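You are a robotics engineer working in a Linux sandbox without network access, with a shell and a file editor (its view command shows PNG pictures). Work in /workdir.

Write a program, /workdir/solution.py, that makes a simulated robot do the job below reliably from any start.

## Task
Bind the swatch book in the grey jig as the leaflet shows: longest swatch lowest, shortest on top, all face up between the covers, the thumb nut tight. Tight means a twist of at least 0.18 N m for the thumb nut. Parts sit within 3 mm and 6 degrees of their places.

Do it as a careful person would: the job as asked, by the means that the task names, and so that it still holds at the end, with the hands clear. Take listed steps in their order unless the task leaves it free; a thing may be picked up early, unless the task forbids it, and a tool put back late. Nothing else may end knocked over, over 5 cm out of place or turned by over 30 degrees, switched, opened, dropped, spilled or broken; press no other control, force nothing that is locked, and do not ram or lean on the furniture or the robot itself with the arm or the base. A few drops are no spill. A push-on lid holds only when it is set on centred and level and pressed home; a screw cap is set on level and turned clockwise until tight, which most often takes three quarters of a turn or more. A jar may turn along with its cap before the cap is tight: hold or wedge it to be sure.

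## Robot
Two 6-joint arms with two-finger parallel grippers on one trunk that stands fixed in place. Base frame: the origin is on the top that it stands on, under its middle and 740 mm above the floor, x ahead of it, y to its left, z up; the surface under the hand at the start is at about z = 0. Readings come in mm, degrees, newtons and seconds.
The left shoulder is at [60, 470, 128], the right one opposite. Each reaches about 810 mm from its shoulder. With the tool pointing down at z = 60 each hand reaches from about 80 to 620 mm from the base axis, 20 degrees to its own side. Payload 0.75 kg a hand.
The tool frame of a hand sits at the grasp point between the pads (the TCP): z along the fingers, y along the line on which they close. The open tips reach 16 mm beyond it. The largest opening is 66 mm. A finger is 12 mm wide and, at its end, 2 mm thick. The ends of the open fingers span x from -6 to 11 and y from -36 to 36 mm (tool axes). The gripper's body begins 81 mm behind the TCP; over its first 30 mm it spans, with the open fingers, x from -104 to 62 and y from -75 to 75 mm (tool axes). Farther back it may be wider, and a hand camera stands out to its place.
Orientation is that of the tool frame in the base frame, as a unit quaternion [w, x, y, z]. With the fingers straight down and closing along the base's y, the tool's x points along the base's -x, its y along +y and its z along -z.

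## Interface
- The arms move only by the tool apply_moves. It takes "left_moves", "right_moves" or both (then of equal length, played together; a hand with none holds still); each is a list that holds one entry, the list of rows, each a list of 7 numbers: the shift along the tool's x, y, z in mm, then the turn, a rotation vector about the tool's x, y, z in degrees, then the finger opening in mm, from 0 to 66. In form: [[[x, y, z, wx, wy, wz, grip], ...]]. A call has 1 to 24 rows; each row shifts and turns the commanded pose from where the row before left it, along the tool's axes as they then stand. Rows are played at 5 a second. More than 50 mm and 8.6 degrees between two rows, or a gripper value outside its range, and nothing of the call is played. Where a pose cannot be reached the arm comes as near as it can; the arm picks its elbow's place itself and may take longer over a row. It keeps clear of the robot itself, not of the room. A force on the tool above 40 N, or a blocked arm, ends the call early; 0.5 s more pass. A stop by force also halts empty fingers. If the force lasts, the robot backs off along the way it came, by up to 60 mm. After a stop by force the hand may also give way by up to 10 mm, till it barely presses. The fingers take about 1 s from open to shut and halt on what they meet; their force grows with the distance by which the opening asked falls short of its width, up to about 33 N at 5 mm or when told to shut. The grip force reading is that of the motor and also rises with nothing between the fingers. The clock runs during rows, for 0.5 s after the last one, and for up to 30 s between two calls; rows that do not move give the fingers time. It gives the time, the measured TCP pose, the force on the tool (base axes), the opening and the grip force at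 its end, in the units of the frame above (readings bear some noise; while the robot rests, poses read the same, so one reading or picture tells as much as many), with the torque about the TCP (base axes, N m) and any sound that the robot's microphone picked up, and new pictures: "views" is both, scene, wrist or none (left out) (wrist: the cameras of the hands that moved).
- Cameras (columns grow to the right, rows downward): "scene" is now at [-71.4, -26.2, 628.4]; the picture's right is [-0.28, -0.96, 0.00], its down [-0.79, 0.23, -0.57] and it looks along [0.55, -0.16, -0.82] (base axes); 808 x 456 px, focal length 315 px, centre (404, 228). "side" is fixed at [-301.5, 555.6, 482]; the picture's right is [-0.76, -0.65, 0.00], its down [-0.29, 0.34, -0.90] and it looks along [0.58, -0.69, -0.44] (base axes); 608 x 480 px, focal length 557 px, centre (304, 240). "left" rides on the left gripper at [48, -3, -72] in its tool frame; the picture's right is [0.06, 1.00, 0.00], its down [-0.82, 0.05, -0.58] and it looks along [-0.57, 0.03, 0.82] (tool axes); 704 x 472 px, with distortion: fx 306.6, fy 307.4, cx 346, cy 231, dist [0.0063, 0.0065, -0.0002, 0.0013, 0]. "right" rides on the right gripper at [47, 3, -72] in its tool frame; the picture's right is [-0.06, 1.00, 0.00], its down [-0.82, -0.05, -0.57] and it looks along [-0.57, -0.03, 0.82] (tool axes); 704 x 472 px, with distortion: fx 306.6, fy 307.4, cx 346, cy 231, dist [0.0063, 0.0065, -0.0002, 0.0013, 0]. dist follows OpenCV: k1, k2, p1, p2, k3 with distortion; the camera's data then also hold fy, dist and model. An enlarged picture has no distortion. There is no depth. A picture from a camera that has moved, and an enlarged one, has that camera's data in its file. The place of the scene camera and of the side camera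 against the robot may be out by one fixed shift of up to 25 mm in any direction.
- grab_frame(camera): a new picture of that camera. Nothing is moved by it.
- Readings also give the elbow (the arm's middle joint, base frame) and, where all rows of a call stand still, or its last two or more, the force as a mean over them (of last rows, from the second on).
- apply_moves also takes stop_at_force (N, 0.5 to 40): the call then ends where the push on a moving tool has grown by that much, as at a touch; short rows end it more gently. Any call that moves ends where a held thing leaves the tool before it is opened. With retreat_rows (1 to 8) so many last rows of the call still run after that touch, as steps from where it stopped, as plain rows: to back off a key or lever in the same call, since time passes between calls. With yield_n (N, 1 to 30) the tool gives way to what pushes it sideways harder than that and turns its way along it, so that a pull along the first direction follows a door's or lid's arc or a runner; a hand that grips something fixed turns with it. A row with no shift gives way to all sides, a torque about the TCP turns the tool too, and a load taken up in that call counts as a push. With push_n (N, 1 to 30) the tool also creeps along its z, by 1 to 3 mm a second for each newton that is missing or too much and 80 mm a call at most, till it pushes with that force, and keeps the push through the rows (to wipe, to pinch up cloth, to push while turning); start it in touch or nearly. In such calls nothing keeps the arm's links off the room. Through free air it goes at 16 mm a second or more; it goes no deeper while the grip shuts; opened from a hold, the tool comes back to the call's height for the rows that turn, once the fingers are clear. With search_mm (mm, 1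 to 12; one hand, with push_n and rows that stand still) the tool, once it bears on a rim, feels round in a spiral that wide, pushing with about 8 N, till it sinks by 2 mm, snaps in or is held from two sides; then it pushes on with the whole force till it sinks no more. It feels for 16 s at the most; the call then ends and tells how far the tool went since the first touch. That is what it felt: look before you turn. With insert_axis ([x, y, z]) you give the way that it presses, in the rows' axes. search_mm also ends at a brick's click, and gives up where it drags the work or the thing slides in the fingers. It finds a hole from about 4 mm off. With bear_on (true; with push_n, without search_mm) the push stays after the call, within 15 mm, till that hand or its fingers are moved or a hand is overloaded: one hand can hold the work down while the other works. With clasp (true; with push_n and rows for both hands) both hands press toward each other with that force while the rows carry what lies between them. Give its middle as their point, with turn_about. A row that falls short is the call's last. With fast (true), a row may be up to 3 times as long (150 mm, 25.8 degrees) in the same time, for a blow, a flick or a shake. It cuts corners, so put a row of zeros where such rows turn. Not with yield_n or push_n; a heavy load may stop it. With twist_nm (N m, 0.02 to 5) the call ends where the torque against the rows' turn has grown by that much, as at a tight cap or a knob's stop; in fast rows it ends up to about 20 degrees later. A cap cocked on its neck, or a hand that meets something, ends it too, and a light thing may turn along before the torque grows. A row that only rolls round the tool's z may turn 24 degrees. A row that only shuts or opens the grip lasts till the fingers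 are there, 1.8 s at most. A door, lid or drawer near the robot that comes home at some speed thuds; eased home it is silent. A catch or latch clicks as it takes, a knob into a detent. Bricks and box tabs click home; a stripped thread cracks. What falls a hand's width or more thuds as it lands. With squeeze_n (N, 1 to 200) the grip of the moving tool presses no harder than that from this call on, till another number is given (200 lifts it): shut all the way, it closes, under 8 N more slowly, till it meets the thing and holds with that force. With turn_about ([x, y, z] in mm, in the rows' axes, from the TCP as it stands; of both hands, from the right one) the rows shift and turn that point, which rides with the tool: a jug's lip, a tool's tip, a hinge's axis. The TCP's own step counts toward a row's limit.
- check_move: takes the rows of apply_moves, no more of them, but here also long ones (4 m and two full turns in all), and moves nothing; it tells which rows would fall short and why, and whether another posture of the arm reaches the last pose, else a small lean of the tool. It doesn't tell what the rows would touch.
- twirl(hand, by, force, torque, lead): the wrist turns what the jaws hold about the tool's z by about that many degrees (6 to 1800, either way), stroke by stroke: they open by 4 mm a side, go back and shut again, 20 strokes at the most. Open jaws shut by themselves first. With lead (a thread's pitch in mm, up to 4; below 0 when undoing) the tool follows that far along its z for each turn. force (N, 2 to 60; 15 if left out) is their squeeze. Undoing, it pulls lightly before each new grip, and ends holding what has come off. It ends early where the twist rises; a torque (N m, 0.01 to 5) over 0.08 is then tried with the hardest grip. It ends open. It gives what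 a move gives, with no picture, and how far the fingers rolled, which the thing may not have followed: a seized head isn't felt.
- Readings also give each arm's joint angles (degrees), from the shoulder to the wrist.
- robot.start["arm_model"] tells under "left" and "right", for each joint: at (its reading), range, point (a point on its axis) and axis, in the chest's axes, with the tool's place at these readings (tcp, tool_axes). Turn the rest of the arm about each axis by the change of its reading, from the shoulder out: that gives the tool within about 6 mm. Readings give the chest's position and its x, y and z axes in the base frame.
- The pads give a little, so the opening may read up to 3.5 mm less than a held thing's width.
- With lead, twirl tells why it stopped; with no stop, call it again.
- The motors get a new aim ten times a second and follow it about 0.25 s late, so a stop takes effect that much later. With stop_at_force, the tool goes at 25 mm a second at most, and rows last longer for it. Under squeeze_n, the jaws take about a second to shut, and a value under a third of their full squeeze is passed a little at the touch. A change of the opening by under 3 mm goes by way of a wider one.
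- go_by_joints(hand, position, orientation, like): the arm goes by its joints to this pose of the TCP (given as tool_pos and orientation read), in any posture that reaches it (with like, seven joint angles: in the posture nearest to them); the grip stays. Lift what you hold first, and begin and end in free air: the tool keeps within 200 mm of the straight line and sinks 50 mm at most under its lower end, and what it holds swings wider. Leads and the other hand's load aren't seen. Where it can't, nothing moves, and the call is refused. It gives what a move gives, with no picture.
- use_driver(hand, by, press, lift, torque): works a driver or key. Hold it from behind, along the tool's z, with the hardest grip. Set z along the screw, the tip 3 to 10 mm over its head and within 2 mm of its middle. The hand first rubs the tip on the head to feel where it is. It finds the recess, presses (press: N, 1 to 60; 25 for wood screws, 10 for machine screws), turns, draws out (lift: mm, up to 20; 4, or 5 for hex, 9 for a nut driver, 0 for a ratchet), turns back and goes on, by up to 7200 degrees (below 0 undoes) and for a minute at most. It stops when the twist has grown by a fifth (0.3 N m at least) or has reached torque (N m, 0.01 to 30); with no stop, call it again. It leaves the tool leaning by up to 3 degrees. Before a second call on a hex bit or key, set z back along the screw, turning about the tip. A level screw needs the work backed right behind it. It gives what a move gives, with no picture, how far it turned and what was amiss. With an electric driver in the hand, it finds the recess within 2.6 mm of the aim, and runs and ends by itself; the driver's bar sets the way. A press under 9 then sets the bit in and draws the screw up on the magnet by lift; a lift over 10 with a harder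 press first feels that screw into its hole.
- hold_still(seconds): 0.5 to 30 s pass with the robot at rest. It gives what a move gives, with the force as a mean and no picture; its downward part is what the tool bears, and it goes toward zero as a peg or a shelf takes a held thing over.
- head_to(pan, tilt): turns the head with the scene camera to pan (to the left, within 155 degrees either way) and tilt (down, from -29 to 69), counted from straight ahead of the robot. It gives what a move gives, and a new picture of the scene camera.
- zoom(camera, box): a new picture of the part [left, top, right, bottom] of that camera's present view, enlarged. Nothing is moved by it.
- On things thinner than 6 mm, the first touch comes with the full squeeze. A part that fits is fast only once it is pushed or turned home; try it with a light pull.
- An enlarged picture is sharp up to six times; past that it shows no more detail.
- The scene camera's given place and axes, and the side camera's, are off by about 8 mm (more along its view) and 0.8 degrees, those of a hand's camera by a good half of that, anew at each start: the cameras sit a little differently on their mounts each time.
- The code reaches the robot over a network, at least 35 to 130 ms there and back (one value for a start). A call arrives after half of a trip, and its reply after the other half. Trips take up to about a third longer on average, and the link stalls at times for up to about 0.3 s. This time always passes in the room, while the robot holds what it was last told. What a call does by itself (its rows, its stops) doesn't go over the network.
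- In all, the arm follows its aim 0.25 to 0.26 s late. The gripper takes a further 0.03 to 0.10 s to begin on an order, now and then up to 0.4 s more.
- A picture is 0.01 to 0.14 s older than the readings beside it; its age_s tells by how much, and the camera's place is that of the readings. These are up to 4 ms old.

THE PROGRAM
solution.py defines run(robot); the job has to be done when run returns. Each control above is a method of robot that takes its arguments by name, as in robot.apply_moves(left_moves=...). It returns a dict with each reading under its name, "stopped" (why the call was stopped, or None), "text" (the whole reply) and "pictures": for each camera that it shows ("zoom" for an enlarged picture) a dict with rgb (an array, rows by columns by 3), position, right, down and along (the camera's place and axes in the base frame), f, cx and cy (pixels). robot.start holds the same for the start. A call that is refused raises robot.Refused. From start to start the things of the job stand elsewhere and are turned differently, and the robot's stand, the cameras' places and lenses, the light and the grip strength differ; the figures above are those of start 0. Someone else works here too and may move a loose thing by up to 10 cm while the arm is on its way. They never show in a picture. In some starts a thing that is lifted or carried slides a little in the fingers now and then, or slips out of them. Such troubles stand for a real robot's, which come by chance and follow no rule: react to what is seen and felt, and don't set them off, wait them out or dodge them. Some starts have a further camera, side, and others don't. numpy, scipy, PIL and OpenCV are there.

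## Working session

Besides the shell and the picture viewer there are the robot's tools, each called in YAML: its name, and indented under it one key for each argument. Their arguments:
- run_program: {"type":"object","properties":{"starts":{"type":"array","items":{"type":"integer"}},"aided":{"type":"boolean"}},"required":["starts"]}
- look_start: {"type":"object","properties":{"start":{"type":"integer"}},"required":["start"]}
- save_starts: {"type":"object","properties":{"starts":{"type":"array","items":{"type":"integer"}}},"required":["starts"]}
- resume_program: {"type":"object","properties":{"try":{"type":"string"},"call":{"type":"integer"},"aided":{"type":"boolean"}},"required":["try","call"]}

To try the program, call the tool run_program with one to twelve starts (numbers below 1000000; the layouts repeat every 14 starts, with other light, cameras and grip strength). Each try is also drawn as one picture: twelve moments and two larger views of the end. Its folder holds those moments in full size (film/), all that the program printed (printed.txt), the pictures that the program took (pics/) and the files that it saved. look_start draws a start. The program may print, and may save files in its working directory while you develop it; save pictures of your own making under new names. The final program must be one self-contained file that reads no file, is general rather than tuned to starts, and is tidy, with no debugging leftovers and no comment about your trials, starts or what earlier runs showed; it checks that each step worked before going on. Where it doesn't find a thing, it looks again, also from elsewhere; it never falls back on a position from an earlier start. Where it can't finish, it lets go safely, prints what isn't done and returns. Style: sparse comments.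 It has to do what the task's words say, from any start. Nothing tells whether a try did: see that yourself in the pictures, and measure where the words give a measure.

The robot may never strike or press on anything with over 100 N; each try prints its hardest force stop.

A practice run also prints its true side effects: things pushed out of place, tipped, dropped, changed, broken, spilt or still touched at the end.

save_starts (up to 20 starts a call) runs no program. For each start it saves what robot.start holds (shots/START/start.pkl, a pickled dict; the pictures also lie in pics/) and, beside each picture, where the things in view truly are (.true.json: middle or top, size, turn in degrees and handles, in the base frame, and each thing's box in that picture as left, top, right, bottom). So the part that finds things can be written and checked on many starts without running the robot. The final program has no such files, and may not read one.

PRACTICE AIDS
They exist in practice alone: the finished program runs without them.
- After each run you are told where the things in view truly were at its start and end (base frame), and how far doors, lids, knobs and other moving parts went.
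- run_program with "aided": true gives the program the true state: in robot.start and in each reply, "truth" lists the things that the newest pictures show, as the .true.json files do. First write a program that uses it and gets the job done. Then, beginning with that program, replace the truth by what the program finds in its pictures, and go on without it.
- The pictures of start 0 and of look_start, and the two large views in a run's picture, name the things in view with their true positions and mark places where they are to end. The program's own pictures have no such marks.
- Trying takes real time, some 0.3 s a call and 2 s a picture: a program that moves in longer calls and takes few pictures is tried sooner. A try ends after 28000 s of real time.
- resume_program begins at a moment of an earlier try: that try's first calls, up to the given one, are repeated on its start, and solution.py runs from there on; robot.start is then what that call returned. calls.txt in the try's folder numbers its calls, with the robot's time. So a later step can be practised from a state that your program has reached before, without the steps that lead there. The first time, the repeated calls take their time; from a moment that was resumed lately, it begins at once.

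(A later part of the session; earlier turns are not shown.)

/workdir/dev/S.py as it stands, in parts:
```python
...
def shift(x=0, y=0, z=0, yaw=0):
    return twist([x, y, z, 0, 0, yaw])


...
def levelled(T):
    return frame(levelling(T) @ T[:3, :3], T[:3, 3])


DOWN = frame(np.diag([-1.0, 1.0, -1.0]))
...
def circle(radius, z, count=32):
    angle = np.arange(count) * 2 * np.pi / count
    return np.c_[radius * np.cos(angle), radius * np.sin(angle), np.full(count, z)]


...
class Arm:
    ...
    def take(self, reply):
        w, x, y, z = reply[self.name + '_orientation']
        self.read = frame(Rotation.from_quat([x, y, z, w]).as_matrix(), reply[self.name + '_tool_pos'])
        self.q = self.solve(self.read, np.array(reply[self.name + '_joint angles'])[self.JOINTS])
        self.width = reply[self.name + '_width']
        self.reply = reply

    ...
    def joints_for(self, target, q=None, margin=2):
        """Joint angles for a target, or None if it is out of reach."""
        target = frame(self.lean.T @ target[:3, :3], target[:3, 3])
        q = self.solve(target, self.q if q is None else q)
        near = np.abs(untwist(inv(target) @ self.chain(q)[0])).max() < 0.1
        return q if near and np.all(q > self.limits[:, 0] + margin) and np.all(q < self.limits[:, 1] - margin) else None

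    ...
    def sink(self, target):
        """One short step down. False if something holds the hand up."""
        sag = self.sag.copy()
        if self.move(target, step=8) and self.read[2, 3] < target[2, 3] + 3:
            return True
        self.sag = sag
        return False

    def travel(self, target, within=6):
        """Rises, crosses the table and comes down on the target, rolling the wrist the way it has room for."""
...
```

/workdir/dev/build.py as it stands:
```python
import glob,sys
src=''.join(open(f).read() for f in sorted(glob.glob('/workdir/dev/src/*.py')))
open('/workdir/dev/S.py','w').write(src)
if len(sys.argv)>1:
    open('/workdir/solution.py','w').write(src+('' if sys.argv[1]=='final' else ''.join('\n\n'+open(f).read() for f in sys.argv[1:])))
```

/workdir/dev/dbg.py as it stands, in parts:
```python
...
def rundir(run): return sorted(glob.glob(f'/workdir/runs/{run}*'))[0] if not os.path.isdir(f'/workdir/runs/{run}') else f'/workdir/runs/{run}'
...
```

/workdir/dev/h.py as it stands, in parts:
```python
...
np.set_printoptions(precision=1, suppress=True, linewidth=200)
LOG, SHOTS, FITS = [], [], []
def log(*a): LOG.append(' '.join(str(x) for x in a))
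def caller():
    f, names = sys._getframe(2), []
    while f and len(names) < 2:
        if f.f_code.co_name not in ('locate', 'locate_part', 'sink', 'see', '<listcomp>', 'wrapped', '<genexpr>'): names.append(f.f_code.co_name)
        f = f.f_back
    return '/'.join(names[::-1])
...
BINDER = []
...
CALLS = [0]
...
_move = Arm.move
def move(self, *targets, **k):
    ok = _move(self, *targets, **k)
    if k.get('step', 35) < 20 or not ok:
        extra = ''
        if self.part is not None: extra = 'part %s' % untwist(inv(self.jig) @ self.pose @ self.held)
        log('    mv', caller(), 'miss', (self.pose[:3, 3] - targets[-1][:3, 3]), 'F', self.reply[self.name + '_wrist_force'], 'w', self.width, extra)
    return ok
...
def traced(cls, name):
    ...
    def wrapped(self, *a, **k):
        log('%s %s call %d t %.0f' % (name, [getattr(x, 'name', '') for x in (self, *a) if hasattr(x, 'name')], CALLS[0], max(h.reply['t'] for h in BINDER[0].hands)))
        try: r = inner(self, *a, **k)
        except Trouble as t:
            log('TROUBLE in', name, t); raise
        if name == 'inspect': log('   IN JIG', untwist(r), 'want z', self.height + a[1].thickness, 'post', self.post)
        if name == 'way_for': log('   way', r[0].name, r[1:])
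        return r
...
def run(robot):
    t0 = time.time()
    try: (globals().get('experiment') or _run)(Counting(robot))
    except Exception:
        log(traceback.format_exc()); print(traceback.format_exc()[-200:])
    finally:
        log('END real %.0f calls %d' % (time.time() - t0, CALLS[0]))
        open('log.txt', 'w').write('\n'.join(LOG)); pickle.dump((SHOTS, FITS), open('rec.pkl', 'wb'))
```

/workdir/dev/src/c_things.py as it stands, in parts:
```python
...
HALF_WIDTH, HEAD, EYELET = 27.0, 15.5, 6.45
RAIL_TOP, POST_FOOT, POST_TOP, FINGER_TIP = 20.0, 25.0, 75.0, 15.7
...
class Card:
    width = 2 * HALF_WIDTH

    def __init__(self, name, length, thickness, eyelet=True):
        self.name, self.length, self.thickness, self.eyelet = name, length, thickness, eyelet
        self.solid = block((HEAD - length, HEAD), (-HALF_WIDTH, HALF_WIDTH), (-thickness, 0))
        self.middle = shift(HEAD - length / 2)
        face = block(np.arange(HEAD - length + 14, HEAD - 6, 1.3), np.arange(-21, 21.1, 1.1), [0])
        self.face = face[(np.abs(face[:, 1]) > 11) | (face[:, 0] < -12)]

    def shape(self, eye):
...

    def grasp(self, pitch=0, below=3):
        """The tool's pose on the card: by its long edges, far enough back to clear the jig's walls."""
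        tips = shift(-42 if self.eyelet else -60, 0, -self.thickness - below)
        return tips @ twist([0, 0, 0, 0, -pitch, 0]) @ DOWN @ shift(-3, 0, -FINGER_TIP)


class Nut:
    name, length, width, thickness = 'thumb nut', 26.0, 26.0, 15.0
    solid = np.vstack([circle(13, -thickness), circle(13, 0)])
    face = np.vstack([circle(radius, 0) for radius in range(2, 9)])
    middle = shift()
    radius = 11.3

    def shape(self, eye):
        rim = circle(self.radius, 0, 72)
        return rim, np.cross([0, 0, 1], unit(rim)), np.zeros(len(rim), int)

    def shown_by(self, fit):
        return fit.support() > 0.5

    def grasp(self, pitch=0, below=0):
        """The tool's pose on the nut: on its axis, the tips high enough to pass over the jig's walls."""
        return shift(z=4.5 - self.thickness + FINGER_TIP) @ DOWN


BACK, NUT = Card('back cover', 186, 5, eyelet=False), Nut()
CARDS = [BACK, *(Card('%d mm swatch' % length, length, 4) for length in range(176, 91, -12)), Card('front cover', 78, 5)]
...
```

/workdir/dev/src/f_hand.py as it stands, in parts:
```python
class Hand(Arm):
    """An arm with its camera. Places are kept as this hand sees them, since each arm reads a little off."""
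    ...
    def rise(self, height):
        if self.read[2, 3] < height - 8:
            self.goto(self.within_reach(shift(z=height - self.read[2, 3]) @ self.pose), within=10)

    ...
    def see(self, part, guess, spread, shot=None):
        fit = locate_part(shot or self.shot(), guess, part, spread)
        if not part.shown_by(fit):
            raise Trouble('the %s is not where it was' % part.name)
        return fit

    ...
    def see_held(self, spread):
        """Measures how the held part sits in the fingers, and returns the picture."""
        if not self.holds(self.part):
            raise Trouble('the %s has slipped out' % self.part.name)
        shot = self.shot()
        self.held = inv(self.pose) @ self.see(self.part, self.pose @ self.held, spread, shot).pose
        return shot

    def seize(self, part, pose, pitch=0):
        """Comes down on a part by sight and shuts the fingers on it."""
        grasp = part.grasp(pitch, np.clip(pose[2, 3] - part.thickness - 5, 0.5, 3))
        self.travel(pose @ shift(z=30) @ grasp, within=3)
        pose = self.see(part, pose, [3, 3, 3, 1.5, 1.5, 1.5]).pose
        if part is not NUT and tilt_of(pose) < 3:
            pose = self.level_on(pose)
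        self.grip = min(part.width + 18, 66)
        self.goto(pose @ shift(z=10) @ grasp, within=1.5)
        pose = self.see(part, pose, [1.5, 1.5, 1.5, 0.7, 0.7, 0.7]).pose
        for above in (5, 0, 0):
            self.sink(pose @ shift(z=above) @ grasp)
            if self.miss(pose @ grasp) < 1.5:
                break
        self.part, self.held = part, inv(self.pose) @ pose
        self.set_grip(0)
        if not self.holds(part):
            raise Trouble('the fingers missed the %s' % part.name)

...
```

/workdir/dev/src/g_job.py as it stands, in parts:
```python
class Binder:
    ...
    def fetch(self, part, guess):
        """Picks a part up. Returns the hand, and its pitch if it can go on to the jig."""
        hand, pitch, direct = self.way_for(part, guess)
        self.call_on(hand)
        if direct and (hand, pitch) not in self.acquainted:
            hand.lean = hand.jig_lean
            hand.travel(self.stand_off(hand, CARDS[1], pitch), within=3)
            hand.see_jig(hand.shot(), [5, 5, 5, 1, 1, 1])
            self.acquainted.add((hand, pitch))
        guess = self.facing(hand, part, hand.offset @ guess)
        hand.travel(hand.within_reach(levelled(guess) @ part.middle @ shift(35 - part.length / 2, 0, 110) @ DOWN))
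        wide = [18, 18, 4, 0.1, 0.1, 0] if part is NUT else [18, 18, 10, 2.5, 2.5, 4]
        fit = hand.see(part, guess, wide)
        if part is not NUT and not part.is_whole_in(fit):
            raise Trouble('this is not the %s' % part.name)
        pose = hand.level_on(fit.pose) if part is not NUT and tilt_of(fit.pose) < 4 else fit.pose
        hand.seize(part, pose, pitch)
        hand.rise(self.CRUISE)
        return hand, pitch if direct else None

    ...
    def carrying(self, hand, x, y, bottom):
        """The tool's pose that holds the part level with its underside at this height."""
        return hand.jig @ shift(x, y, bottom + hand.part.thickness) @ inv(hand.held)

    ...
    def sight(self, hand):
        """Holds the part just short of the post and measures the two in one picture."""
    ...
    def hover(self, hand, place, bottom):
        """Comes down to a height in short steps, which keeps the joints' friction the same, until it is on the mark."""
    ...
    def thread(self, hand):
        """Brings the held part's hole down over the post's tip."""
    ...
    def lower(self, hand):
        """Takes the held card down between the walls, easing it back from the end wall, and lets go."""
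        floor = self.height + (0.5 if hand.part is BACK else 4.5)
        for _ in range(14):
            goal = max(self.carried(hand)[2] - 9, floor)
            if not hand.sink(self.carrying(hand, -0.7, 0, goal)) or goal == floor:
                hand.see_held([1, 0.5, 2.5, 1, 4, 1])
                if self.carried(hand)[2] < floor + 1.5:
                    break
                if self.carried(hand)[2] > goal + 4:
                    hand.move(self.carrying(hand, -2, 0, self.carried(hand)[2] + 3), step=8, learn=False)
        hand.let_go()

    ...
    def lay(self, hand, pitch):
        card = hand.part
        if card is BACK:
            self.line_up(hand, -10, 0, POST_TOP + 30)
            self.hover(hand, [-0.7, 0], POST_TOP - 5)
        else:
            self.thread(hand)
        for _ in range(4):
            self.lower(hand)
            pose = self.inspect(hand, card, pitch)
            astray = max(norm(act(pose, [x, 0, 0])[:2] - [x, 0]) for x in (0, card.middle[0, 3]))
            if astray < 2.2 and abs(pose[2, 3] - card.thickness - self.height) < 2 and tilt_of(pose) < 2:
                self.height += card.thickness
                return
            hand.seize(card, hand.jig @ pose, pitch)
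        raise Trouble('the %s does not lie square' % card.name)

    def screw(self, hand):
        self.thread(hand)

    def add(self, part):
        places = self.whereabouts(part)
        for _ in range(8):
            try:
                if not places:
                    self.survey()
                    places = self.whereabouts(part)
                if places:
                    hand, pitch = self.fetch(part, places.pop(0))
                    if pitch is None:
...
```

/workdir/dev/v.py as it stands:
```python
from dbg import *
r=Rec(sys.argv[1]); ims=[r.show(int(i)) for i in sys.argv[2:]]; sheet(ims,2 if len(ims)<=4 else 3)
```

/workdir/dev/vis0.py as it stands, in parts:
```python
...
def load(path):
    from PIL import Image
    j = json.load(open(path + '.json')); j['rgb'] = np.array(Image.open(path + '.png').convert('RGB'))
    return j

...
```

View /workdir/pics/m.png

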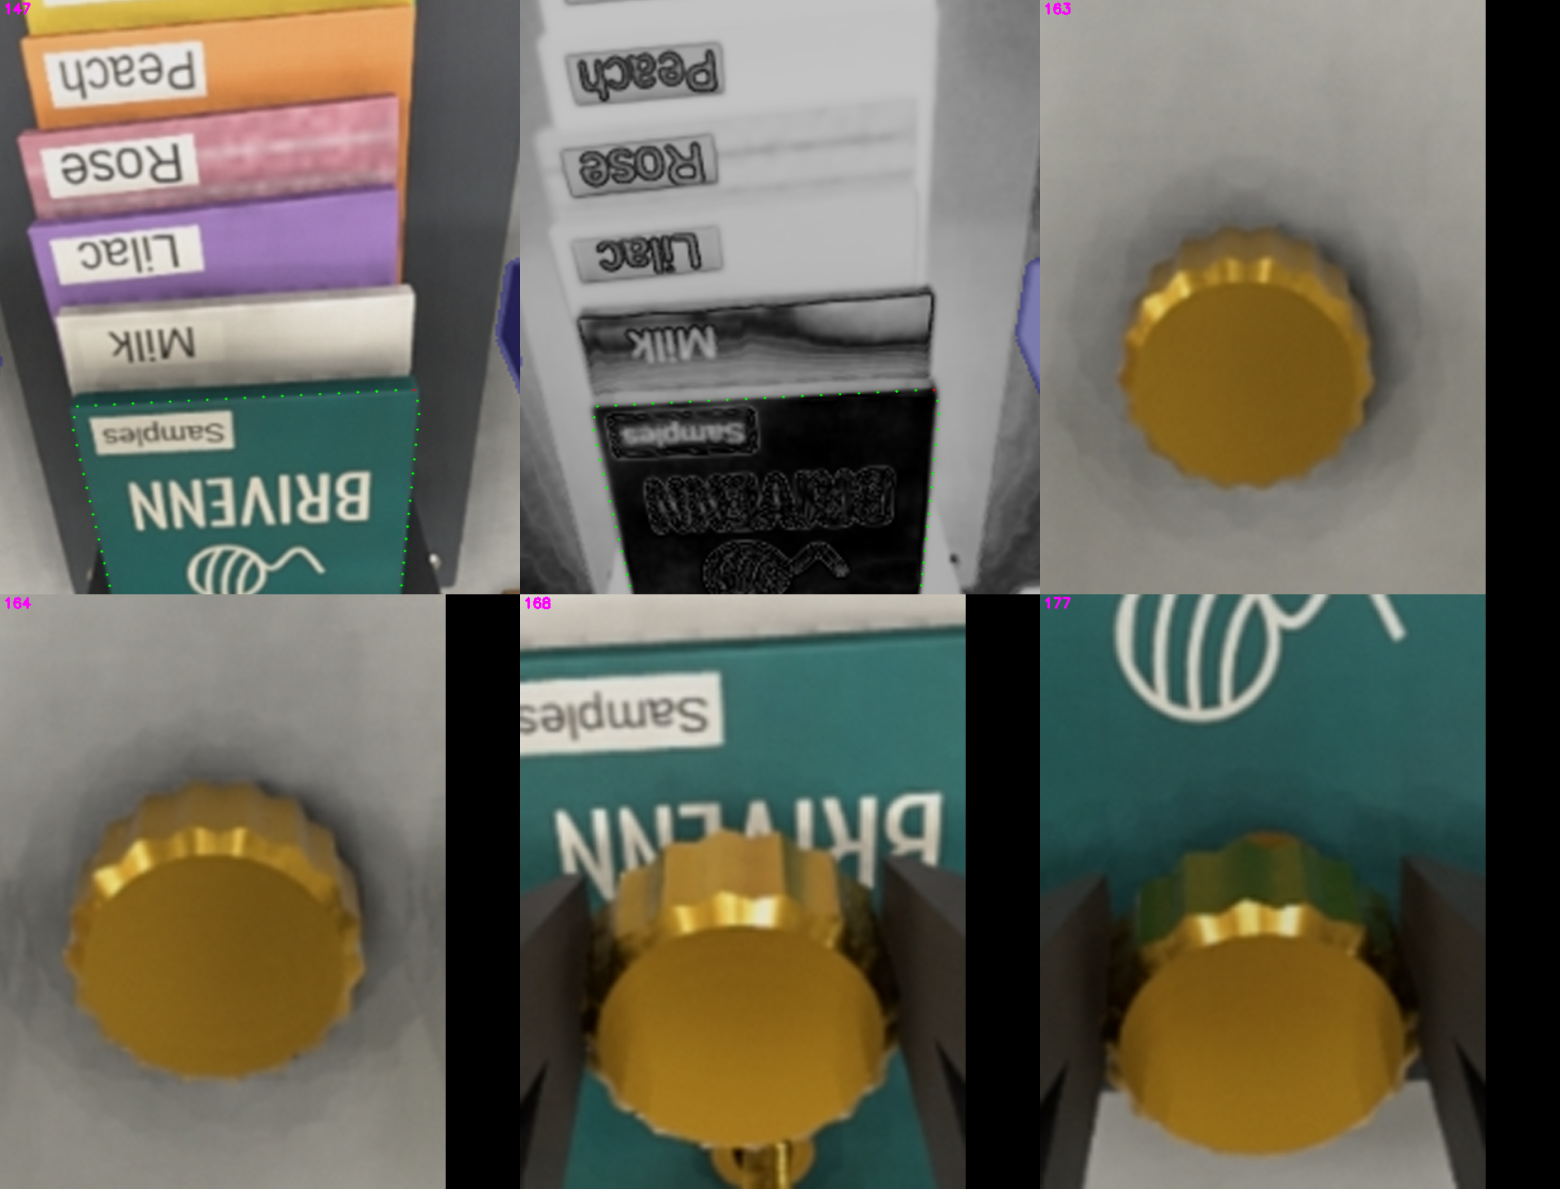

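```bash
cd /workdir; python3 - <<'E'
p='dev/src/c_things.py'; s=open(p).read()
s=s.replace("    radius = 11.3\n","").replace("circle(self.radius, 0, 72)","circle(11.5, 0, 72)")
s=s.replace("def grasp(self, pitch=0, below=3):","def grasp(self, pitch=0, below=2):")
s=s.replace('''        self.middle = shift(HEAD - length / 2)
''','''        self.middle = shift(HEAD - length / 2)
        self.lookout = shift(HEAD - length + 35, 0, 110) @ DOWN
''')
s=s.replace('''    middle = shift()
''','''    middle, lookout = shift(), shift(-25, 0, 90) @ DOWN
''')
open(p,'w').write(s)
p='dev/src/f_hand.py'; s=open(p).read()
s=s.replace("0.5, 3))","0.5, 2))")
s=s.replace('''        self.travel(pose @ shift(z=30) @ grasp, within=3)
        pose = self.see(part, pose, [3, 3, 3, 1.5, 1.5, 1.5]).pose
''','''        self.travel(pose @ shift(z=30) @ grasp, within=3)
        pose = self.see(part, pose, [4, 4, 4, 1.5, 1.5, 1.5] * part.freedom).pose
''')
s=s.replace("[1.5, 1.5, 1.5, 0.7, 0.7, 0.7]).pose","[1.5, 1.5, 1.5, 0.7, 0.7, 0.7] * part.freedom).pose")
s=s.replace("self.see(self.part, self.pose @ self.held, spread, shot)","self.see(self.part, self.pose @ self.held, spread * self.part.freedom, shot)")
open(p,'w').write(s)
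p='dev/src/c_things.py'; s=open(p).read()
s=s.replace('''    width = 2 * HALF_WIDTH
''','''    width, freedom = 2 * HALF_WIDTH, np.ones(6)
''')
s=s.replace('''    solid = np.vstack([circle(13''','''    freedom = np.array([1, 1, 1, 0.05, 0.05, 0])
    solid = np.vstack([circle(13''')
open(p,'w').write(s)
p='dev/src/g_job.py'; s=open(p).read()
s=s.replace("levelled(guess) @ part.middle @ shift(35 - part.length / 2, 0, 110) @ DOWN","levelled(guess) @ part.lookout")
s=s.replace('''        wide = [18, 18, 4, 0.1, 0.1, 0] if part is NUT else [18, 18, 10, 2.5, 2.5, 4]
        fit = hand.see(part, guess, wide)
''','''        fit = hand.see(part, guess, [18, 18, 1 if part is NUT else 10, 2.5, 2.5, 4] * part.freedom)
''')
s=s.replace("floor = self.height + (0.5 if hand.part is BACK else 4.5)","floor = self.height + (0.5 if hand.part is BACK else 2.5)")
s=s.replace("self.height += card.thickness\n","self.height += card.thickness + 0.17\n")
s=s.replace('''    def screw(self, hand):
        self.thread(hand)
''','''    def screw(self, hand):
        self.sight(hand)
        hand.move(self.carrying(hand, *self.post, POST_TOP + 16))
        hand.see_held([1, 0.5, 1, 0.7, 1.5, 0.7])
        self.hover(hand, self.post, POST_TOP + 3)
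        all(hand.sink(self.carrying(hand, *self.post, POST_TOP - depth)) for depth in (2, 7))
        hand.see_held([1, 0.5, 2.5, 1, 4, 1])
        hand.take(self.robot.twirl(hand=hand.name, by=720, force=20, lead=1.5))
        hand.aim, hand.grip = hand.q + hand.sag, 40
        hand.see(NUT, hand.pose @ hand.held, [2, 2, 3, 1, 1, 0])
        hand.rise(130)
''')
open(p,'w').write(s)
p='dev/h.py'; s=open(p).read()
s=s.replace('''    ok = _move(self, *targets, **k)
''','''    q0, aim0, sag0 = self.q.copy(), self.aim.copy(), self.sag.copy()
    ok = _move(self, *targets, **k)
    JOINTS.append((self.name, caller(), self.part is not None, q0, aim0, sag0, self.joints_for(targets[-1], margin=-9), self.aim.copy(), self.q.copy(), self.reply['t'], self.reply[self.name + '_wrist_force']))
''')
s=s.replace("LOG, SHOTS, FITS = [], [], []","LOG, SHOTS, FITS, JOINTS, STATES = [], [], [], [], {}")
s=s.replace('''        try: r = inner(self, *a, **k)
''','''        if name in ('add', 'screw', 'finish'):
            STATES[CALLS[0]] = pickle.dumps(({n: v for n, v in vars(self).items() if n not in ('robot', 'hands', 'plan', 'acquainted')},
                                             [{n: getattr(v, 'name', v) if n == 'part' else v for n, v in vars(h).items() if n not in ('robot', 'reply')} for h in self.hands]))
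        try: r = inner(self, *a, **k)
''')
s=s.replace("pickle.dump((SHOTS, FITS), open('rec.pkl', 'wb'))","pickle.dump((SHOTS, FITS), open('rec.pkl', 'wb')); pickle.dump((JOINTS, STATES), open('more.pkl', 'wb'))")
s+='''
def restore(robot, blob):
    mine, hands = pickle.loads(blob)
    b = Binder.__new__(Binder); vars(b).update(mine); b.robot, b.plan, b.hands = robot, None, []
    for v in hands:
        h = Hand.__new__(Hand); vars(h).update(v); h.robot = robot; h.reply = {'t': 0}
        h.part = {p.name: p for p in CARDS + [NUT]}.get(h.part); b.hands.append(h)
    b.acquainted = set(); BINDER[:] = [b]
    return b
'''
open(p,'w').write(s)
E
python3 dev/build.py dev/h.py; python3 -c "import solution"
```

```text
(no output)
```

run_program:
  starts: [4]
  aided: true

```text
start 4: the program ran to its end; ended at 389 s after 261 calls; force stops 0; side effects: swatch green is still touched; picture: runs/014_start4/film.png
truly, at the start (base frame, mm): back cover middle [409.0, 121.0, 43.0], turned 4.0 degrees; grey swatch middle [244.0, -279.0, 18.0], turned -93.0 degrees; blue swatch middle [206.0, 235.0, 18.0], turned -67.0 degrees; green swatch middle [276.0, 80.0, 18.0], turned -67.0 degrees; yellow swatch middle [255.0, -450.0, 18.0], turned -93.0 degrees; orange swatch middle [190.0, 320.0, 18.0], turned -67.0 degrees; pink swatch middle [278.0, -195.0, 18.0], turned -93.0 degrees; purple swatch middle [276.0, -365.0, 18.0], turned -93.0 degrees; white swatch middle [271.0, 170.0, 18.0], turned -67.0 degrees; front cover middle [453.0, -240.0, 19.0], turned -170.0 degrees; thumb nut middle [468.0, -334.0, 8.0], turned -98.0 degrees; card rest middle [409.0, 121.0, 8.0], turned 4.0 degrees; card rest middle [242.0, -321.0, 8.0], turned -93.0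 degrees; card rest middle [222.0, 196.0, 8.0], turned -67.0 degrees; card rest middle [453.0, -240.0, 8.0], turned -170.0 degrees; leaflet middle [640.0, 11.0, 133.0], turned -89.0 degrees
truly, at the end (base frame, mm): back cover middle [297.0, -49.0, 47.0], turned -90.0 degrees; grey swatch middle [301.0, -48.0, 27.0], turned -91.0 degrees; blue swatch middle [307.0, -48.0, 31.0], turned -91.0 degrees; green swatch middle [316.0, -44.0, 82.0], turned -89.0 degrees; yellow swatch middle [255.0, -450.0, 18.0], turned -93.0 degrees; orange swatch middle [190.0, 320.0, 18.0], turned -67.0 degrees; pink swatch middle [278.0, -195.0, 18.0], turned -93.0 degrees; purple swatch middle [276.0, -365.0, 18.0], turned -93.0 degrees; white swatch middle [271.0, 170.0, 18.0], turned -67.0 degrees; front cover middle [453.0, -240.0, 19.0], turned -170.0 degrees; thumb nut middle [468.0, -334.0, 8.0], turned -98.0 degrees; card rest middle [409.0, 121.0, 8.0], turned 4.0 degrees; card rest middle [453.0, -240.0, 8.0], turned -170.0 degrees; card rest middle [242.0, -321.0, 8.0], turned -93.0 degrees; card rest middle [222.0, 196.0, 8.0], turned -67.0 degrees; leaflet middle [640.0, 11.0, 133.0], turned -89.0 degrees
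Trying again: the 152 mm swatch does not go onto the post

    ~~~~~~~~~~~^^^^^^
  File "solution.py", line 919, in thread
    raise Trouble('the %s does not go onto the post' % hand.part.name)
<run_path>.Trouble: the 152 mm swatch does not go onto the post
```

```bash
cd /workdir; grep -n "IN JIG\|TROUBLE\|^add\|END\|SOUND\|STOPPED\|way " runs/014_start4/log.txt | cut -c1-150; echo; sed -n '/add \[.152/,$p' runs/014_start4/log.txt | cut -c1-170 | head -60
```

```text
6:add ['back cover'] call 15 t 40
8:   way left (10, True)
32:   IN JIG [-0.7 -0.8 25.3 -0.1  0.9 -0.5] want z 25.0 post [ 0.5 -0.9]
33:add ['176 mm swatch'] call 50 t 104
35:   way right (0, True)
66:   IN JIG [-0.9  0.2 30.3  0.1  0.6  0.8] want z 29.17 post [0.  0.6]
67:add ['164 mm swatch'] call 92 t 171
69:   way left (20, True)
120:   IN JIG [ 0.6  0.5 33.5  0.   0.1 -2.2] want z 33.34 post [ 1.4 -0.1]
133:   IN JIG [ 0.4  0.4 33.2  0.   0.3 -1.2] want z 33.34 post [0.4 0.8]
134:add ['152 mm swatch'] call 164 t 268
136:   way left (10, True)
221:TROUBLE in add the 152 mm swatch does not go onto the post
242:END real 361 calls 261

add ['152 mm swatch'] call 164 t 268
way_for ['152 mm swatch'] call 164 t 268
   way left (10, True)
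  #63 add/fetch 152 mm swatch [333.7 115.2  20.7  -0.9   0.3  23.5] d [-4.   1.8 -0.9 -0.9  0.5  1.5] sup [1.0, 1.0, 1.0, 1.0]
seize ['left', '152 mm swatch'] call 166 t 274
  #64 fetch/seize 152 mm swatch [334.5 118.8  20.6   0.3  -0.5  24.9] d [ 1.2  1.3 -1.   0.2 -0.5  1.4] sup [1.0, 1.0, 0.0, 1.0]
  #65 fetch/seize 152 mm swatch [334.7 119.2  20.4  -0.1  -0.1  25.2] d [ 0.7  0.3  0.2 -0.1 -0.1  0.3] sup [0.99, 1.0, 0.0, 1.0]
    mv fetch/seize miss [-0.6 -0.2 -0.6] F [0.9, -1.1, 1.2] w 65.9 
    mv fetch/seize miss [-0.3 -0.3  0.1] F [0.4, -0.9, 2.6] w 65.9 
sight ['left'] call 174 t 286
  #66 line_up/see_held 152 mm swatch [342.7 -31.2  79.1   0.3  -0.1   1.7] d [ 0.4 -0.2  0.2  0.2  0.2 -0.1] sup [0.98, 1.0, 0.0, 1.0]
  #67 thread/sight jig_shape [381.7 -30.8  -2.4   0.1   0.1   1.5] d [ 0.9  0.2  1.5  0.1  0.1 -0.2] sup [0.73, 0.76]
  #68 sight/see_post tip_shape [382.3 -29.   72.6   0.1   0.1   1.5] d [ 0.1  1.1  0.   0.   0.  -0. ] sup [0.5]
  #69 thread/see_held 152 mm swatch [381.8 -31.   93.1   0.1   0.3   1.5] d [-0.1 -0.   0.1 -0.   0.  -0. ] sup [1.0, 0.94, 0.0, 1.0]
    mv thread/hover miss [ 0.1  0.3 -0.6] F [6.2, -12.4, 2.1] w 52.9 part [ 0.5  0.9 89.3 -0.1  0.1 -0.3]
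    mv thread/hover miss [ 0.6  0.7 -2.3] F [3.1, -3.7, 1.7] w 52.9 part [ 1.1  1.3 83.9 -0.  -0.3 -0.2]
    mv thread/hover miss [-0.4  0.9  1.4] F [-2.4, 4.7, -0.9] w 52.9 part [ 0.   1.7 83.2  0.1  0.2 -0. ]
    mv thread/hover miss [ 1.  -0.2  3.8] F [4.6, -8.2, 0.6] w 52.9 part [ 1.4  0.7 93.9 -0.2 -0.1  0.2]
    mv thread/hover miss [ 0.  -1.4  1.6] F [6.4, -11.4, 1.0] w 52.9 part [ 0.4 -0.6 87.7 -0.2 -0.1  0.1]
    mv thread/hover miss [-0.2 -0.9  0.8] F [6.1, -11.1, 1.5] w 52.9 part [ 0.2 -0.1 82.9  0.1 -0.1  0. ]
    mv thread/hover miss [ 0.1  0.7 -1. ] F [5.8, -12.9, -0.1] w 52.9 part [ 0.6  1.6 89.   0.1 -0.   0.1]
    mv thread/hover miss [-0.2  1.  -5. ] F [5.4, -12.0, 1.3] w 52.9 part [ 0.3  1.8 81.   0.2 -0.   0. ]
    mv thread/hover miss [ 0.1  0.8 -0.2] F [-1.8, 5.5, -2.5] w 52.9 part [ 0.6  1.6 81.8  0.2 -0.   0. ]
    mv thread/hover miss [ 0.6 -0.9  6.4] F [6.6, -11.3, 1.4] w 52.9 part [ 1.   0.  96.5 -0.5 -0.1  0.3]
    mv thread/hover miss [ 0.4 -0.7  5.9] F [5.8, -12.5, 1.0] w 52.9 part [ 0.8  0.2 92.  -0.4 -0.1  0.2]
    mv thread/hover miss [-0.6 -1.1  6.2] F [6.2, -11.4, 1.5] w 52.9 part [-0.2 -0.4 88.2 -0.6 -0.  -0.1]
    mv hover/goto miss [ 0.5 -1.3  7.4] F [6.1, -11.1, 1.2] w 52.9 part [ 0.9 -0.4 89.6 -0.7 -0.2  0.3]
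    mv hover/goto miss [-0.1 -0.3  2.4] F [-1.9, 2.1, 1.1] w 52.9 part [ 0.3  0.4 84.4 -0.3 -0.  -0. ]
    mv hover/goto miss [-0.5  0.5 -2.2] F [4.2, -9.3, 6.4] w 52.9 part [-0.   1.2 79.8  0.1 -0.  -0.1]
    mv hover/goto miss [-0.4 -1.1  0.3] F [-5.2, 8.2, -1.8] w 52.9 part [-0.  -0.3 82.1 -0.3  0.3  0.1]
    mv hover/goto miss [ 2.  -0.2  0.5] F [6.1, -12.7, 2.3] w 52.9 part [ 2.5  0.5 82.7 -0.2 -0.2 -0. ]
    mv hover/goto miss [-0.7 -0.   0.7] F [3.8, -6.8, -0.8] w 52.9 part [-0.2  0.9 82.8  0.2 -0.1  0. ]
    mv hover/goto miss [-1.1 -0.9  0.6] F [6.4, -12.1, 1.1] w 52.9 part [-0.7 -0.2 82.7 -0.1 -0.1 -0.1]
    mv lay/thread miss [-0.4 -0.8  3.2] F [2.4, -6.1, 0.9] w 52.9 part [ 0.  -0.1 80.1 -0.3  0.1 -0. ]
  #70 thread/see_held 152 mm swatch [381.1 -30.9  78.7  -0.1  -1.4   1.5] d [-0.1  0.   1.2 -0.1 -1.6  0. ] sup [1.0, 1.0, 0.0, 1.0]
sight ['left'] call 205 t 325
  #71 line_up/see_held 152 mm swatch [342.1 -30.9  80.9   0.3  -0.3   1.4] d [-0.1  0.   0.1  0.1 -0.1  0. ] sup [0.98, 1.0, 0.0, 1.0]
  #72 thread/sight jig_shape [381.6 -31.2  -1.8   0.1   0.1   1.4] d [-0.1 -0.4  0.7  0.   0.1 -0.2] sup [1.0, 0.83]
  #73 sight/see_post tip_shape [382.7 -29.5  73.2   0.1   0.1   1.4] d [ 0.5  1.   0.   0.   0.  -0. ] sup [0.53]
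  #74 thread/see_held 152 mm swatch [383.2 -29.8  93.   -0.2   0.4   1.6] d [ 0.1  0.  -0.1 -0.1  0.1 -0. ] sup [1.0, 1.0, 0.0, 1.0]
    mv thread/hover miss [ 0.5 -1.3  7.4] F [3.9, -7.8, 2.0] w 52.9 part [ 1.  -0.7 97.8 -0.4 -0.6 -0.2]
    mv thread/hover miss [-0.3 -0.9  0.8] F [6.3, -13.5, 1.4] w 52.9 part [ 0.1 -0.2 86.8 -0.  -0.  -0.2]
    mv thread/hover miss [ 0.5 -0.9  1.7] F [4.9, -11.1, 1.4] w 52.9 part [ 1.  -0.2 83.9  0.1 -0.3 -0.2]
    mv thread/hover miss [ 0.8  1.  -2.1] F [6.5, -12.3, 1.1] w 52.9 part [ 1.3  2.  87.9  0.3 -0.   0.2]
    mv thread/hover miss [ 0.6 -0.3  1.7] F [3.6, -7.5, 0.3] w 52.9 part [ 1.   0.7 87.7  0.  -0.   0.3]
    mv thread/hover miss [ 0.1  0.4 -1.3] F [6.1, -13.1, 1.0] w 52.9 part [ 0.5  1.2 80.6  0.1  0.1 -0.1]
    mv lay/thread miss [0.2 0.3 3.3] F [6.3, -10.7, 2.8] w 52.9 part [ 0.7  1.1 80.5 -0.1 -0.4 -0.1]
  #75 thread/see_held 152 mm swatch [382.6 -30.5  79.1   0.2  -0.3   1.3] d [-0.  -0.   0.   0.  -0.1  0. ] sup [1.0, 1.0, 0.0, 1.0]
sight ['left'] call 219 t 341
  #76 line_up/see_held 152 mm swatch [341.4 -30.9  81.5   0.4  -0.3   1.3] d [-0.   0.   0.2 -0.  -0.2  0. ] sup [0.98, 1.0, 0.0, 1.0]
  #77 thread/sight jig_shape [381.7 -31.4  -1.7   0.1   0.1   1.4] d [ 0.1 -0.2  0.1 -0.   0.   0. ] sup [0.0, 0.81]
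  #78 sight/see_post tip_shape [382.6 -29.5  73.3   0.1   0.1   1.4] d [ 0.4  1.2  0.   0.   0.  -0. ] sup [0.46]
  #79 thread/see_held 152 mm swatch [384.3 -30.1  93.3   0.    0.5   1.6] d [ 0.   0.  -0.1  0.   0.1 -0. ] sup [1.0, 1.0, 0.0, 1.0]
    mv thread/hover miss [ 0.4 -0.4 -0.9] F [6.1, -10.8, 0.7] w 52.9 part [ 0.8  0.4 89.   0.3  0.1 -0.1]
    mv thread/hover miss [ 0.1  0.4 -0.2] F [6.3, -12.3, 0.6] w 52.9 part [ 0.5  1.1 85.8  0.   0.  -0.2]
    mv thread/hover miss [ 0.3 -0.2  2.9] F [5.5, -10.3, 0.8] w 52.9 part [ 0.7  0.4 84.9 -0.2 -0.1 -0.2]
    mv lay/thread miss [-0.   0.5  3.1] F [6.3, -12.0, 3.2] w 52.9 part [ 0.5  1.3 80.3 -0.6 -0.3  0.1]
  #80 thread/see_held 152 mm swatch [382.3 -30.2  79.3  -0.5  -0.4   1.4] d [-0.  -0.   0.1 -0.  -0.1  0. ] sup [1.0, 1.0, 0.0, 1.0]
sight ['left'] call 229 t 352
  #81 line_up/see_held 152 mm swatch [341.5 -31.5  82.2  -0.   -0.3   1.3] d [ 0.  -0.   0.3  0.1 -0.4 -0. ] sup [1.0, 1.0, 0.0, 1.0]
```

```bash
cd /workdir/dev; cat > t16.py <<'E'
from dbg import *
J,_=pickle.load(open(rundir(sys.argv[1])+'/more.pkl','rb'))
np.set_printoptions(precision=2,suppress=True,linewidth=220,formatter={'float':lambda v:f'{v:5.2f}'})
rows=[j for j in J if j[0]=='left']
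a,b=int(sys.argv[2]),int(sys.argv[3])
print(len(rows))
for n,tag,held,q0,aim0,sag,qw,aim,q,t,F in rows[a:b]:
    print(f'{tag[-12:]:12s} q',q[[1,2]].round(0),'want',(qw-q0)[[0,1,2,4]].clip(-9,9),'daim',(aim-aim0)[[0,1,2,4]].clip(-9,9),'got',(q-q0)[[0,1,2,4]].clip(-9,9),'lag',(aim-q)[[0,1,2,4]])
E
python3 t16.py 014 95 150; python3 v.py 014 67 68 77 72
```

```text
150
thread/hover q [51.00 34.00] want [ 0.02 -0.19  2.27 -1.68] daim [-0.25 -0.17  1.07 -0.91] got [ 0.04 -0.53  1.71 -1.33] lag [-0.17 -1.75  1.43 -0.68]
thread/hover q [52.00 29.00] want [-0.02  0.95 -2.92  2.51] daim [ 0.04  2.16 -4.24  3.03] got [-0.04  1.01 -4.22  3.40] lag [-0.09 -0.60  1.41 -1.05]
hover/goto   q [52.00 33.00] want [ 0.03 -0.68  4.78 -3.75] daim [-0.04 -2.16  4.24 -3.03] got [ 0.03 -0.76  3.54 -3.06] lag [-0.16 -1.99  2.11 -1.03]
hover/goto   q [52.00 34.00] want [ 0.00  0.09  1.24 -0.69] daim [ 0.03  1.60  0.87 -0.48] got [-0.01 -0.11  1.16 -0.65] lag [-0.12 -0.28  1.82 -0.86]
hover/goto   q [52.00 35.00] want [ 0.01  0.20  0.08 -0.04] daim [-0.01  0.15  0.06  0.10] got [ 0.05 -0.07  1.03 -0.65] lag [-0.19 -0.06  0.85 -0.11]
hover/goto   q [52.00 33.00] want [-0.04  0.28 -0.95  0.61] daim [-0.23  0.19 -1.42  0.05] got [-0.10  0.55 -1.56  0.85] lag [-0.32 -0.42  0.98 -0.91]
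hover/goto   q [52.00 34.00] want [ 0.06 -0.27  0.61 -0.24] daim [ 0.52 -1.75  1.19 -0.35] got [-0.06 -0.12  0.24 -0.28] lag [ 0.26 -2.04  1.93 -0.98]
hover/goto   q [52.00 34.00] want [ 0.12 -0.15  0.37  0.04] daim [ 0.08 -0.10  0.26  0.21] got [ 0.25 -0.07  0.10  0.36] lag [ 0.09 -2.08  2.09 -1.12]
hover/goto   q [52.00 34.00] want [-0.13 -0.08  0.27 -0.32] daim [-0.57 -0.05  0.19 -0.40] got [ 0.02 -0.23  0.45 -0.53] lag [-0.50 -1.90  1.83 -1.00]
lay/thread   q [52.00 35.00] want [-0.16  0.00  1.07 -0.88] daim [-0.09  0.73  1.12 -0.94] got [-0.16  0.04  0.36 -0.41] lag [-0.44 -1.21  2.59 -1.52]
thread/goto  q [53.00 31.00] want [-0.51  1.98 -5.56  4.46] daim [-0.53  2.80 -7.02  5.11] got [-0.61  1.19 -4.01  3.44] lag [-0.36  0.41 -0.42  0.14]
line_up/goto q [46.00 44.00] want [ 3.78 -6.56  9.00 -6.39] daim [ 4.24 -8.35  9.00 -6.88] got [ 3.85 -6.63  9.00 -6.42] lag [ 0.02 -1.32  0.61 -0.32]
lay/thread   q [54.00 27.00] want [-3.83  8.29 -9.00  9.00] daim [-4.31  9.00 -9.00  9.00] got [-4.05  8.04 -9.00  9.00] lag [-0.23  0.48 -0.68  0.21]
thread/hover q [54.00 26.00] want [ 0.29 -0.30  1.51 -1.13] daim [ 0.77 -1.86  2.26 -1.31] got [ 0.43 -0.15 -0.18 -0.24] lag [ 0.11 -1.23  1.76 -0.86]
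thread/hover q [54.00 29.00] want [-0.14 -0.47  3.08 -1.96] daim [-0.48 -0.30  1.40 -1.07] got [-0.07 -0.19  2.39 -1.63] lag [-0.30 -1.34  0.77 -0.30]
thread/hover q [54.00 29.00] want [-0.07 -0.54  1.96 -1.34] daim [-0.03 -0.46  1.75 -1.24] got [ 0.02 -0.01  0.63 -0.62] lag [-0.35 -1.79  1.89 -0.91]
thread/hover q [55.00 26.00] want [-0.09  0.46 -2.89  2.51] daim [-0.04  2.18 -4.05  2.90] got [-0.12  1.08 -3.92  3.24] lag [-0.27 -0.69  1.76 -1.25]
thread/hover q [54.00 28.00] want [ 0.03 -1.03  2.58 -1.88] daim [ 0.18 -1.97  2.32 -1.33] got [-0.03 -1.02  2.98 -2.06] lag [-0.06 -1.64  1.09 -0.52]
thread/hover q [54.00 28.00] want [ 0.06 -0.33  0.99 -0.89] daim [ 0.27 -0.33  1.11 -0.94] got [ 0.04  0.21 -0.38 -0.03] lag [ 0.17 -2.19  2.58 -1.43]
thread/hover q [53.00 31.00] want [ 0.02 -0.81  2.64 -1.87] daim [-0.25 -0.64  2.23 -1.61] got [-0.02 -0.89  3.06 -2.13] lag [-0.05 -1.94  1.75 -0.91]
lay/thread   q [53.00 32.00] want [ 0.05 -0.17  1.02 -0.93] daim [ 0.26 -0.19  1.15 -1.01] got [ 0.12 -0.53  1.11 -0.88] lag [ 0.10 -1.60  1.79 -1.04]
thread/goto  q [54.00 28.00] want [-0.11  1.10 -3.83  2.94] daim [-0.48  2.30 -4.50  3.17] got [ 0.01  1.14 -3.86  2.82] lag [-0.40 -0.44  1.15 -0.69]
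line_up/goto q [46.00 44.00] want [ 3.56 -7.57  9.00 -7.47] daim [ 4.07 -9.00  9.00 -7.69] got [ 3.73 -7.78  9.00 -7.65] lag [-0.06 -1.78  1.40 -0.72]
lay/thread   q [55.00 24.00] want [-3.91  8.71 -9.00  9.00] daim [-4.39  9.00 -9.00  9.00] got [-4.23  9.00 -9.00  9.00] lag [-0.22 -0.71  1.64 -1.06]
thread/hover q [55.00 26.00] want [ 0.35 -1.20  3.35 -2.21] daim [ 0.83 -2.76  4.11 -2.39] got [ 0.33 -0.27  1.72 -1.25] lag [ 0.28 -3.20  4.03 -2.21]
thread/hover q [54.00 30.00] want [ 0.02 -1.27  3.05 -2.05] daim [-0.24 -0.99  2.57 -1.76] got [-0.01 -1.43  3.41 -2.23] lag [ 0.05 -2.76  3.19 -1.74]
thread/hover q [53.00 30.00] want [ 0.03 -0.11  0.93 -0.84] daim [-0.01 -0.16  1.04 -0.89] got [ 0.01 -0.22  0.59 -0.63] lag [ 0.03 -2.70  3.64 -2.00]
lay/thread   q [52.00 34.00] want [ 0.02 -0.15  1.81 -1.41] daim [ 0.01 -0.17  1.70 -1.34] got [ 0.01 -1.37  3.56 -2.58] lag [ 0.02 -1.51  1.78 -0.77]
thread/goto  q [53.00 30.00] want [-0.03  2.12 -5.80  4.36] daim [ 0.01  2.45 -4.81  3.37] got [ 0.01  1.31 -3.94  3.35] lag [ 0.02 -0.37  0.91 -0.74]
line_up/goto q [46.00 44.00] want [ 3.63 -6.88  9.00 -6.74] daim [ 3.88 -8.68  9.00 -7.23] got [ 3.67 -7.32  9.00 -7.27] lag [ 0.24 -1.72  1.44 -0.70]
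lay/thread   q [56.00 24.00] want [-3.85  9.00 -9.00  9.00] daim [-4.33  9.00 -9.00  9.00] got [-3.82  9.00 -9.00  9.00] lag [-0.27 -0.57  1.51 -1.03]
thread/hover q [55.00 25.00] want [-0.00 -0.93  2.81 -1.95] daim [ 0.24 -2.49  3.57 -2.13] got [ 0.02 -0.17  1.27 -1.09] lag [-0.05 -2.89  3.81 -2.07]
thread/hover q [54.00 30.00] want [-0.02 -1.13  3.04 -1.98] daim [ 0.02 -0.90  2.57 -1.72] got [-0.04 -1.82  4.69 -2.92] lag [ 0.02 -1.97  1.69 -0.87]
thread/hover q [53.00 30.00] want [ 0.02  0.40 -0.31 -0.10] daim [-0.04  1.75 -0.58 -0.39] got [-0.01 -0.10  0.46 -1.08] lag [-0.02 -0.12  0.66 -0.18]
thread/hover q [56.00 24.00] want [ 0.03  1.63 -5.29  4.35] daim [-0.01  1.48 -5.06  4.24] got [ 0.03  2.37 -6.70  5.56] lag [-0.06 -1.01  2.30 -1.49]
thread/hover q [55.00 26.00] want [ 0.00 -1.21  3.09 -2.42] daim [ 0.03 -2.03  2.45 -1.39] got [-0.00 -0.50  2.11 -1.46] lag [-0.02 -2.54  2.64 -1.43]
thread/hover q [54.00 29.00] want [ 0.01 -1.08  2.48 -2.08] daim [-0.00 -0.87  2.19 -1.79] got [ 0.01 -1.25  2.64 -2.25] lag [-0.04 -2.16  2.18 -0.97]
thread/hover q [54.00 30.00] want [-0.00 -0.13  1.18 -0.87] daim [ 0.01 -0.15  1.23 -0.92] got [-0.01 -0.16  1.14 -0.57] lag [-0.02 -2.15  2.27 -1.33]
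thread/hover q [55.00 26.00] want [ 0.00  1.17 -4.48  3.07] daim [-0.01  2.71 -5.24  3.34] got [ 0.02  0.75 -3.73  2.71] lag [-0.05 -0.19  0.76 -0.70]
thread/hover q [55.00 26.00] want [-0.02 -0.05  0.94 -0.86] daim [ 0.02 -2.01  2.44 -1.39] got [-0.03  0.15  0.47 -0.58] lag [ 0.01 -2.36  2.72 -1.51]
thread/hover q [54.00 29.00] want [ 0.02 -0.57  1.96 -1.39] daim [-0.03 -0.52  1.82 -1.31] got [ 0.02 -1.13  3.07 -2.18] lag [-0.05 -1.74  1.47 -0.64]
thread/hover q [54.00 31.00] want [-0.00  0.26  0.24 -0.25] daim [ 0.02  1.65  0.57 -0.49] got [ 0.07 -0.10  1.32 -1.00] lag [-0.10  0.02  0.72 -0.13]
thread/hover q [55.00 24.00] want [-0.08  1.50 -5.61  4.12] daim [-0.22  1.39 -6.04  4.08] got [ 0.02  1.84 -6.50  4.98] lag [-0.35 -0.43  1.18 -1.03]
thread/hover q [54.00 27.00] want [-0.10 -0.80  2.58 -2.07] daim [-0.01 -2.03  2.44 -1.39] got [-0.02 -1.09  3.06 -2.24] lag [-0.33 -1.37  0.56 -0.18]
thread/hover q [54.00 28.00] want [-0.08 -0.09  1.00 -0.95] daim [-0.04 -0.15  1.15 -1.00] got [-0.02 -0.03  0.33 -0.65] lag [-0.35 -1.48  1.38 -0.53]
thread/hover q [54.00 30.00] want [-0.05 -0.35  2.02 -1.34] daim [-0.04 -0.34  1.82 -1.25] got [-0.02 -0.17  1.85 -1.24] lag [-0.36 -1.65  1.34 -0.54]
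lay/thread   q [54.00 31.00] want [-0.04 -0.47  1.68 -1.33] daim [-0.03 -0.41  1.63 -1.29] got [-0.14 -0.53  1.00 -0.46] lag [-0.25 -1.53  1.97 -1.38]
thread/goto  q [55.00 26.00] want [-0.02  1.24 -3.91  2.66] daim [ 0.14  2.74 -5.35  3.70] got [ 0.02  1.57 -4.37  3.05] lag [-0.13 -0.37  0.99 -0.73]
line_up/goto q [47.00 43.00] want [ 3.63 -8.36  9.00 -8.55] daim [ 3.88 -9.00  9.00 -8.61] got [ 3.68 -8.44  9.00 -8.85] lag [ 0.07 -1.75  1.19 -0.49]
lay/thread   q [58.00 20.00] want [-3.90  9.00 -9.00  9.00] daim [-4.38  9.00 -9.00  9.00] got [-4.01  9.00 -9.00  9.00] lag [-0.30 -1.85  4.17 -1.98]
thread/hover q [54.00 29.00] want [ 0.21 -2.51  6.35 -3.46] daim [ 0.67 -4.07  7.11 -3.64] got [ 0.18 -3.62  8.86 -4.58] lag [ 0.19 -2.31  2.42 -1.05]
thread/hover q [54.00 29.00] want [ 0.04  0.70 -0.95 -0.04] daim [ 0.03  1.93 -0.96 -0.37] got [ 0.04 -0.05  0.23 -0.58] lag [ 0.19 -0.33  1.23 -0.84]
thread/hover q [54.00 29.00] want [-0.00  0.43  0.21 -0.52] daim [-0.24  0.21  1.30 -0.69] got [-0.01  0.34  0.26 -0.51] lag [-0.05 -0.46  2.27 -1.02]
lay/thread   q [53.00 32.00] want [ 0.01 -0.23  1.52 -1.27] daim [-0.01 -1.79  1.54 -1.26] got [-0.03 -1.07  2.54 -1.98] lag [-0.02 -1.18  1.27 -0.29]
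thread/goto  q [55.00 26.00] want [-0.08  2.07 -5.71  4.29] daim [-0.32  2.75 -5.45  3.75] got [-0.01  2.34 -5.80  4.50] lag [-0.33 -0.76  1.62 -1.04]
```

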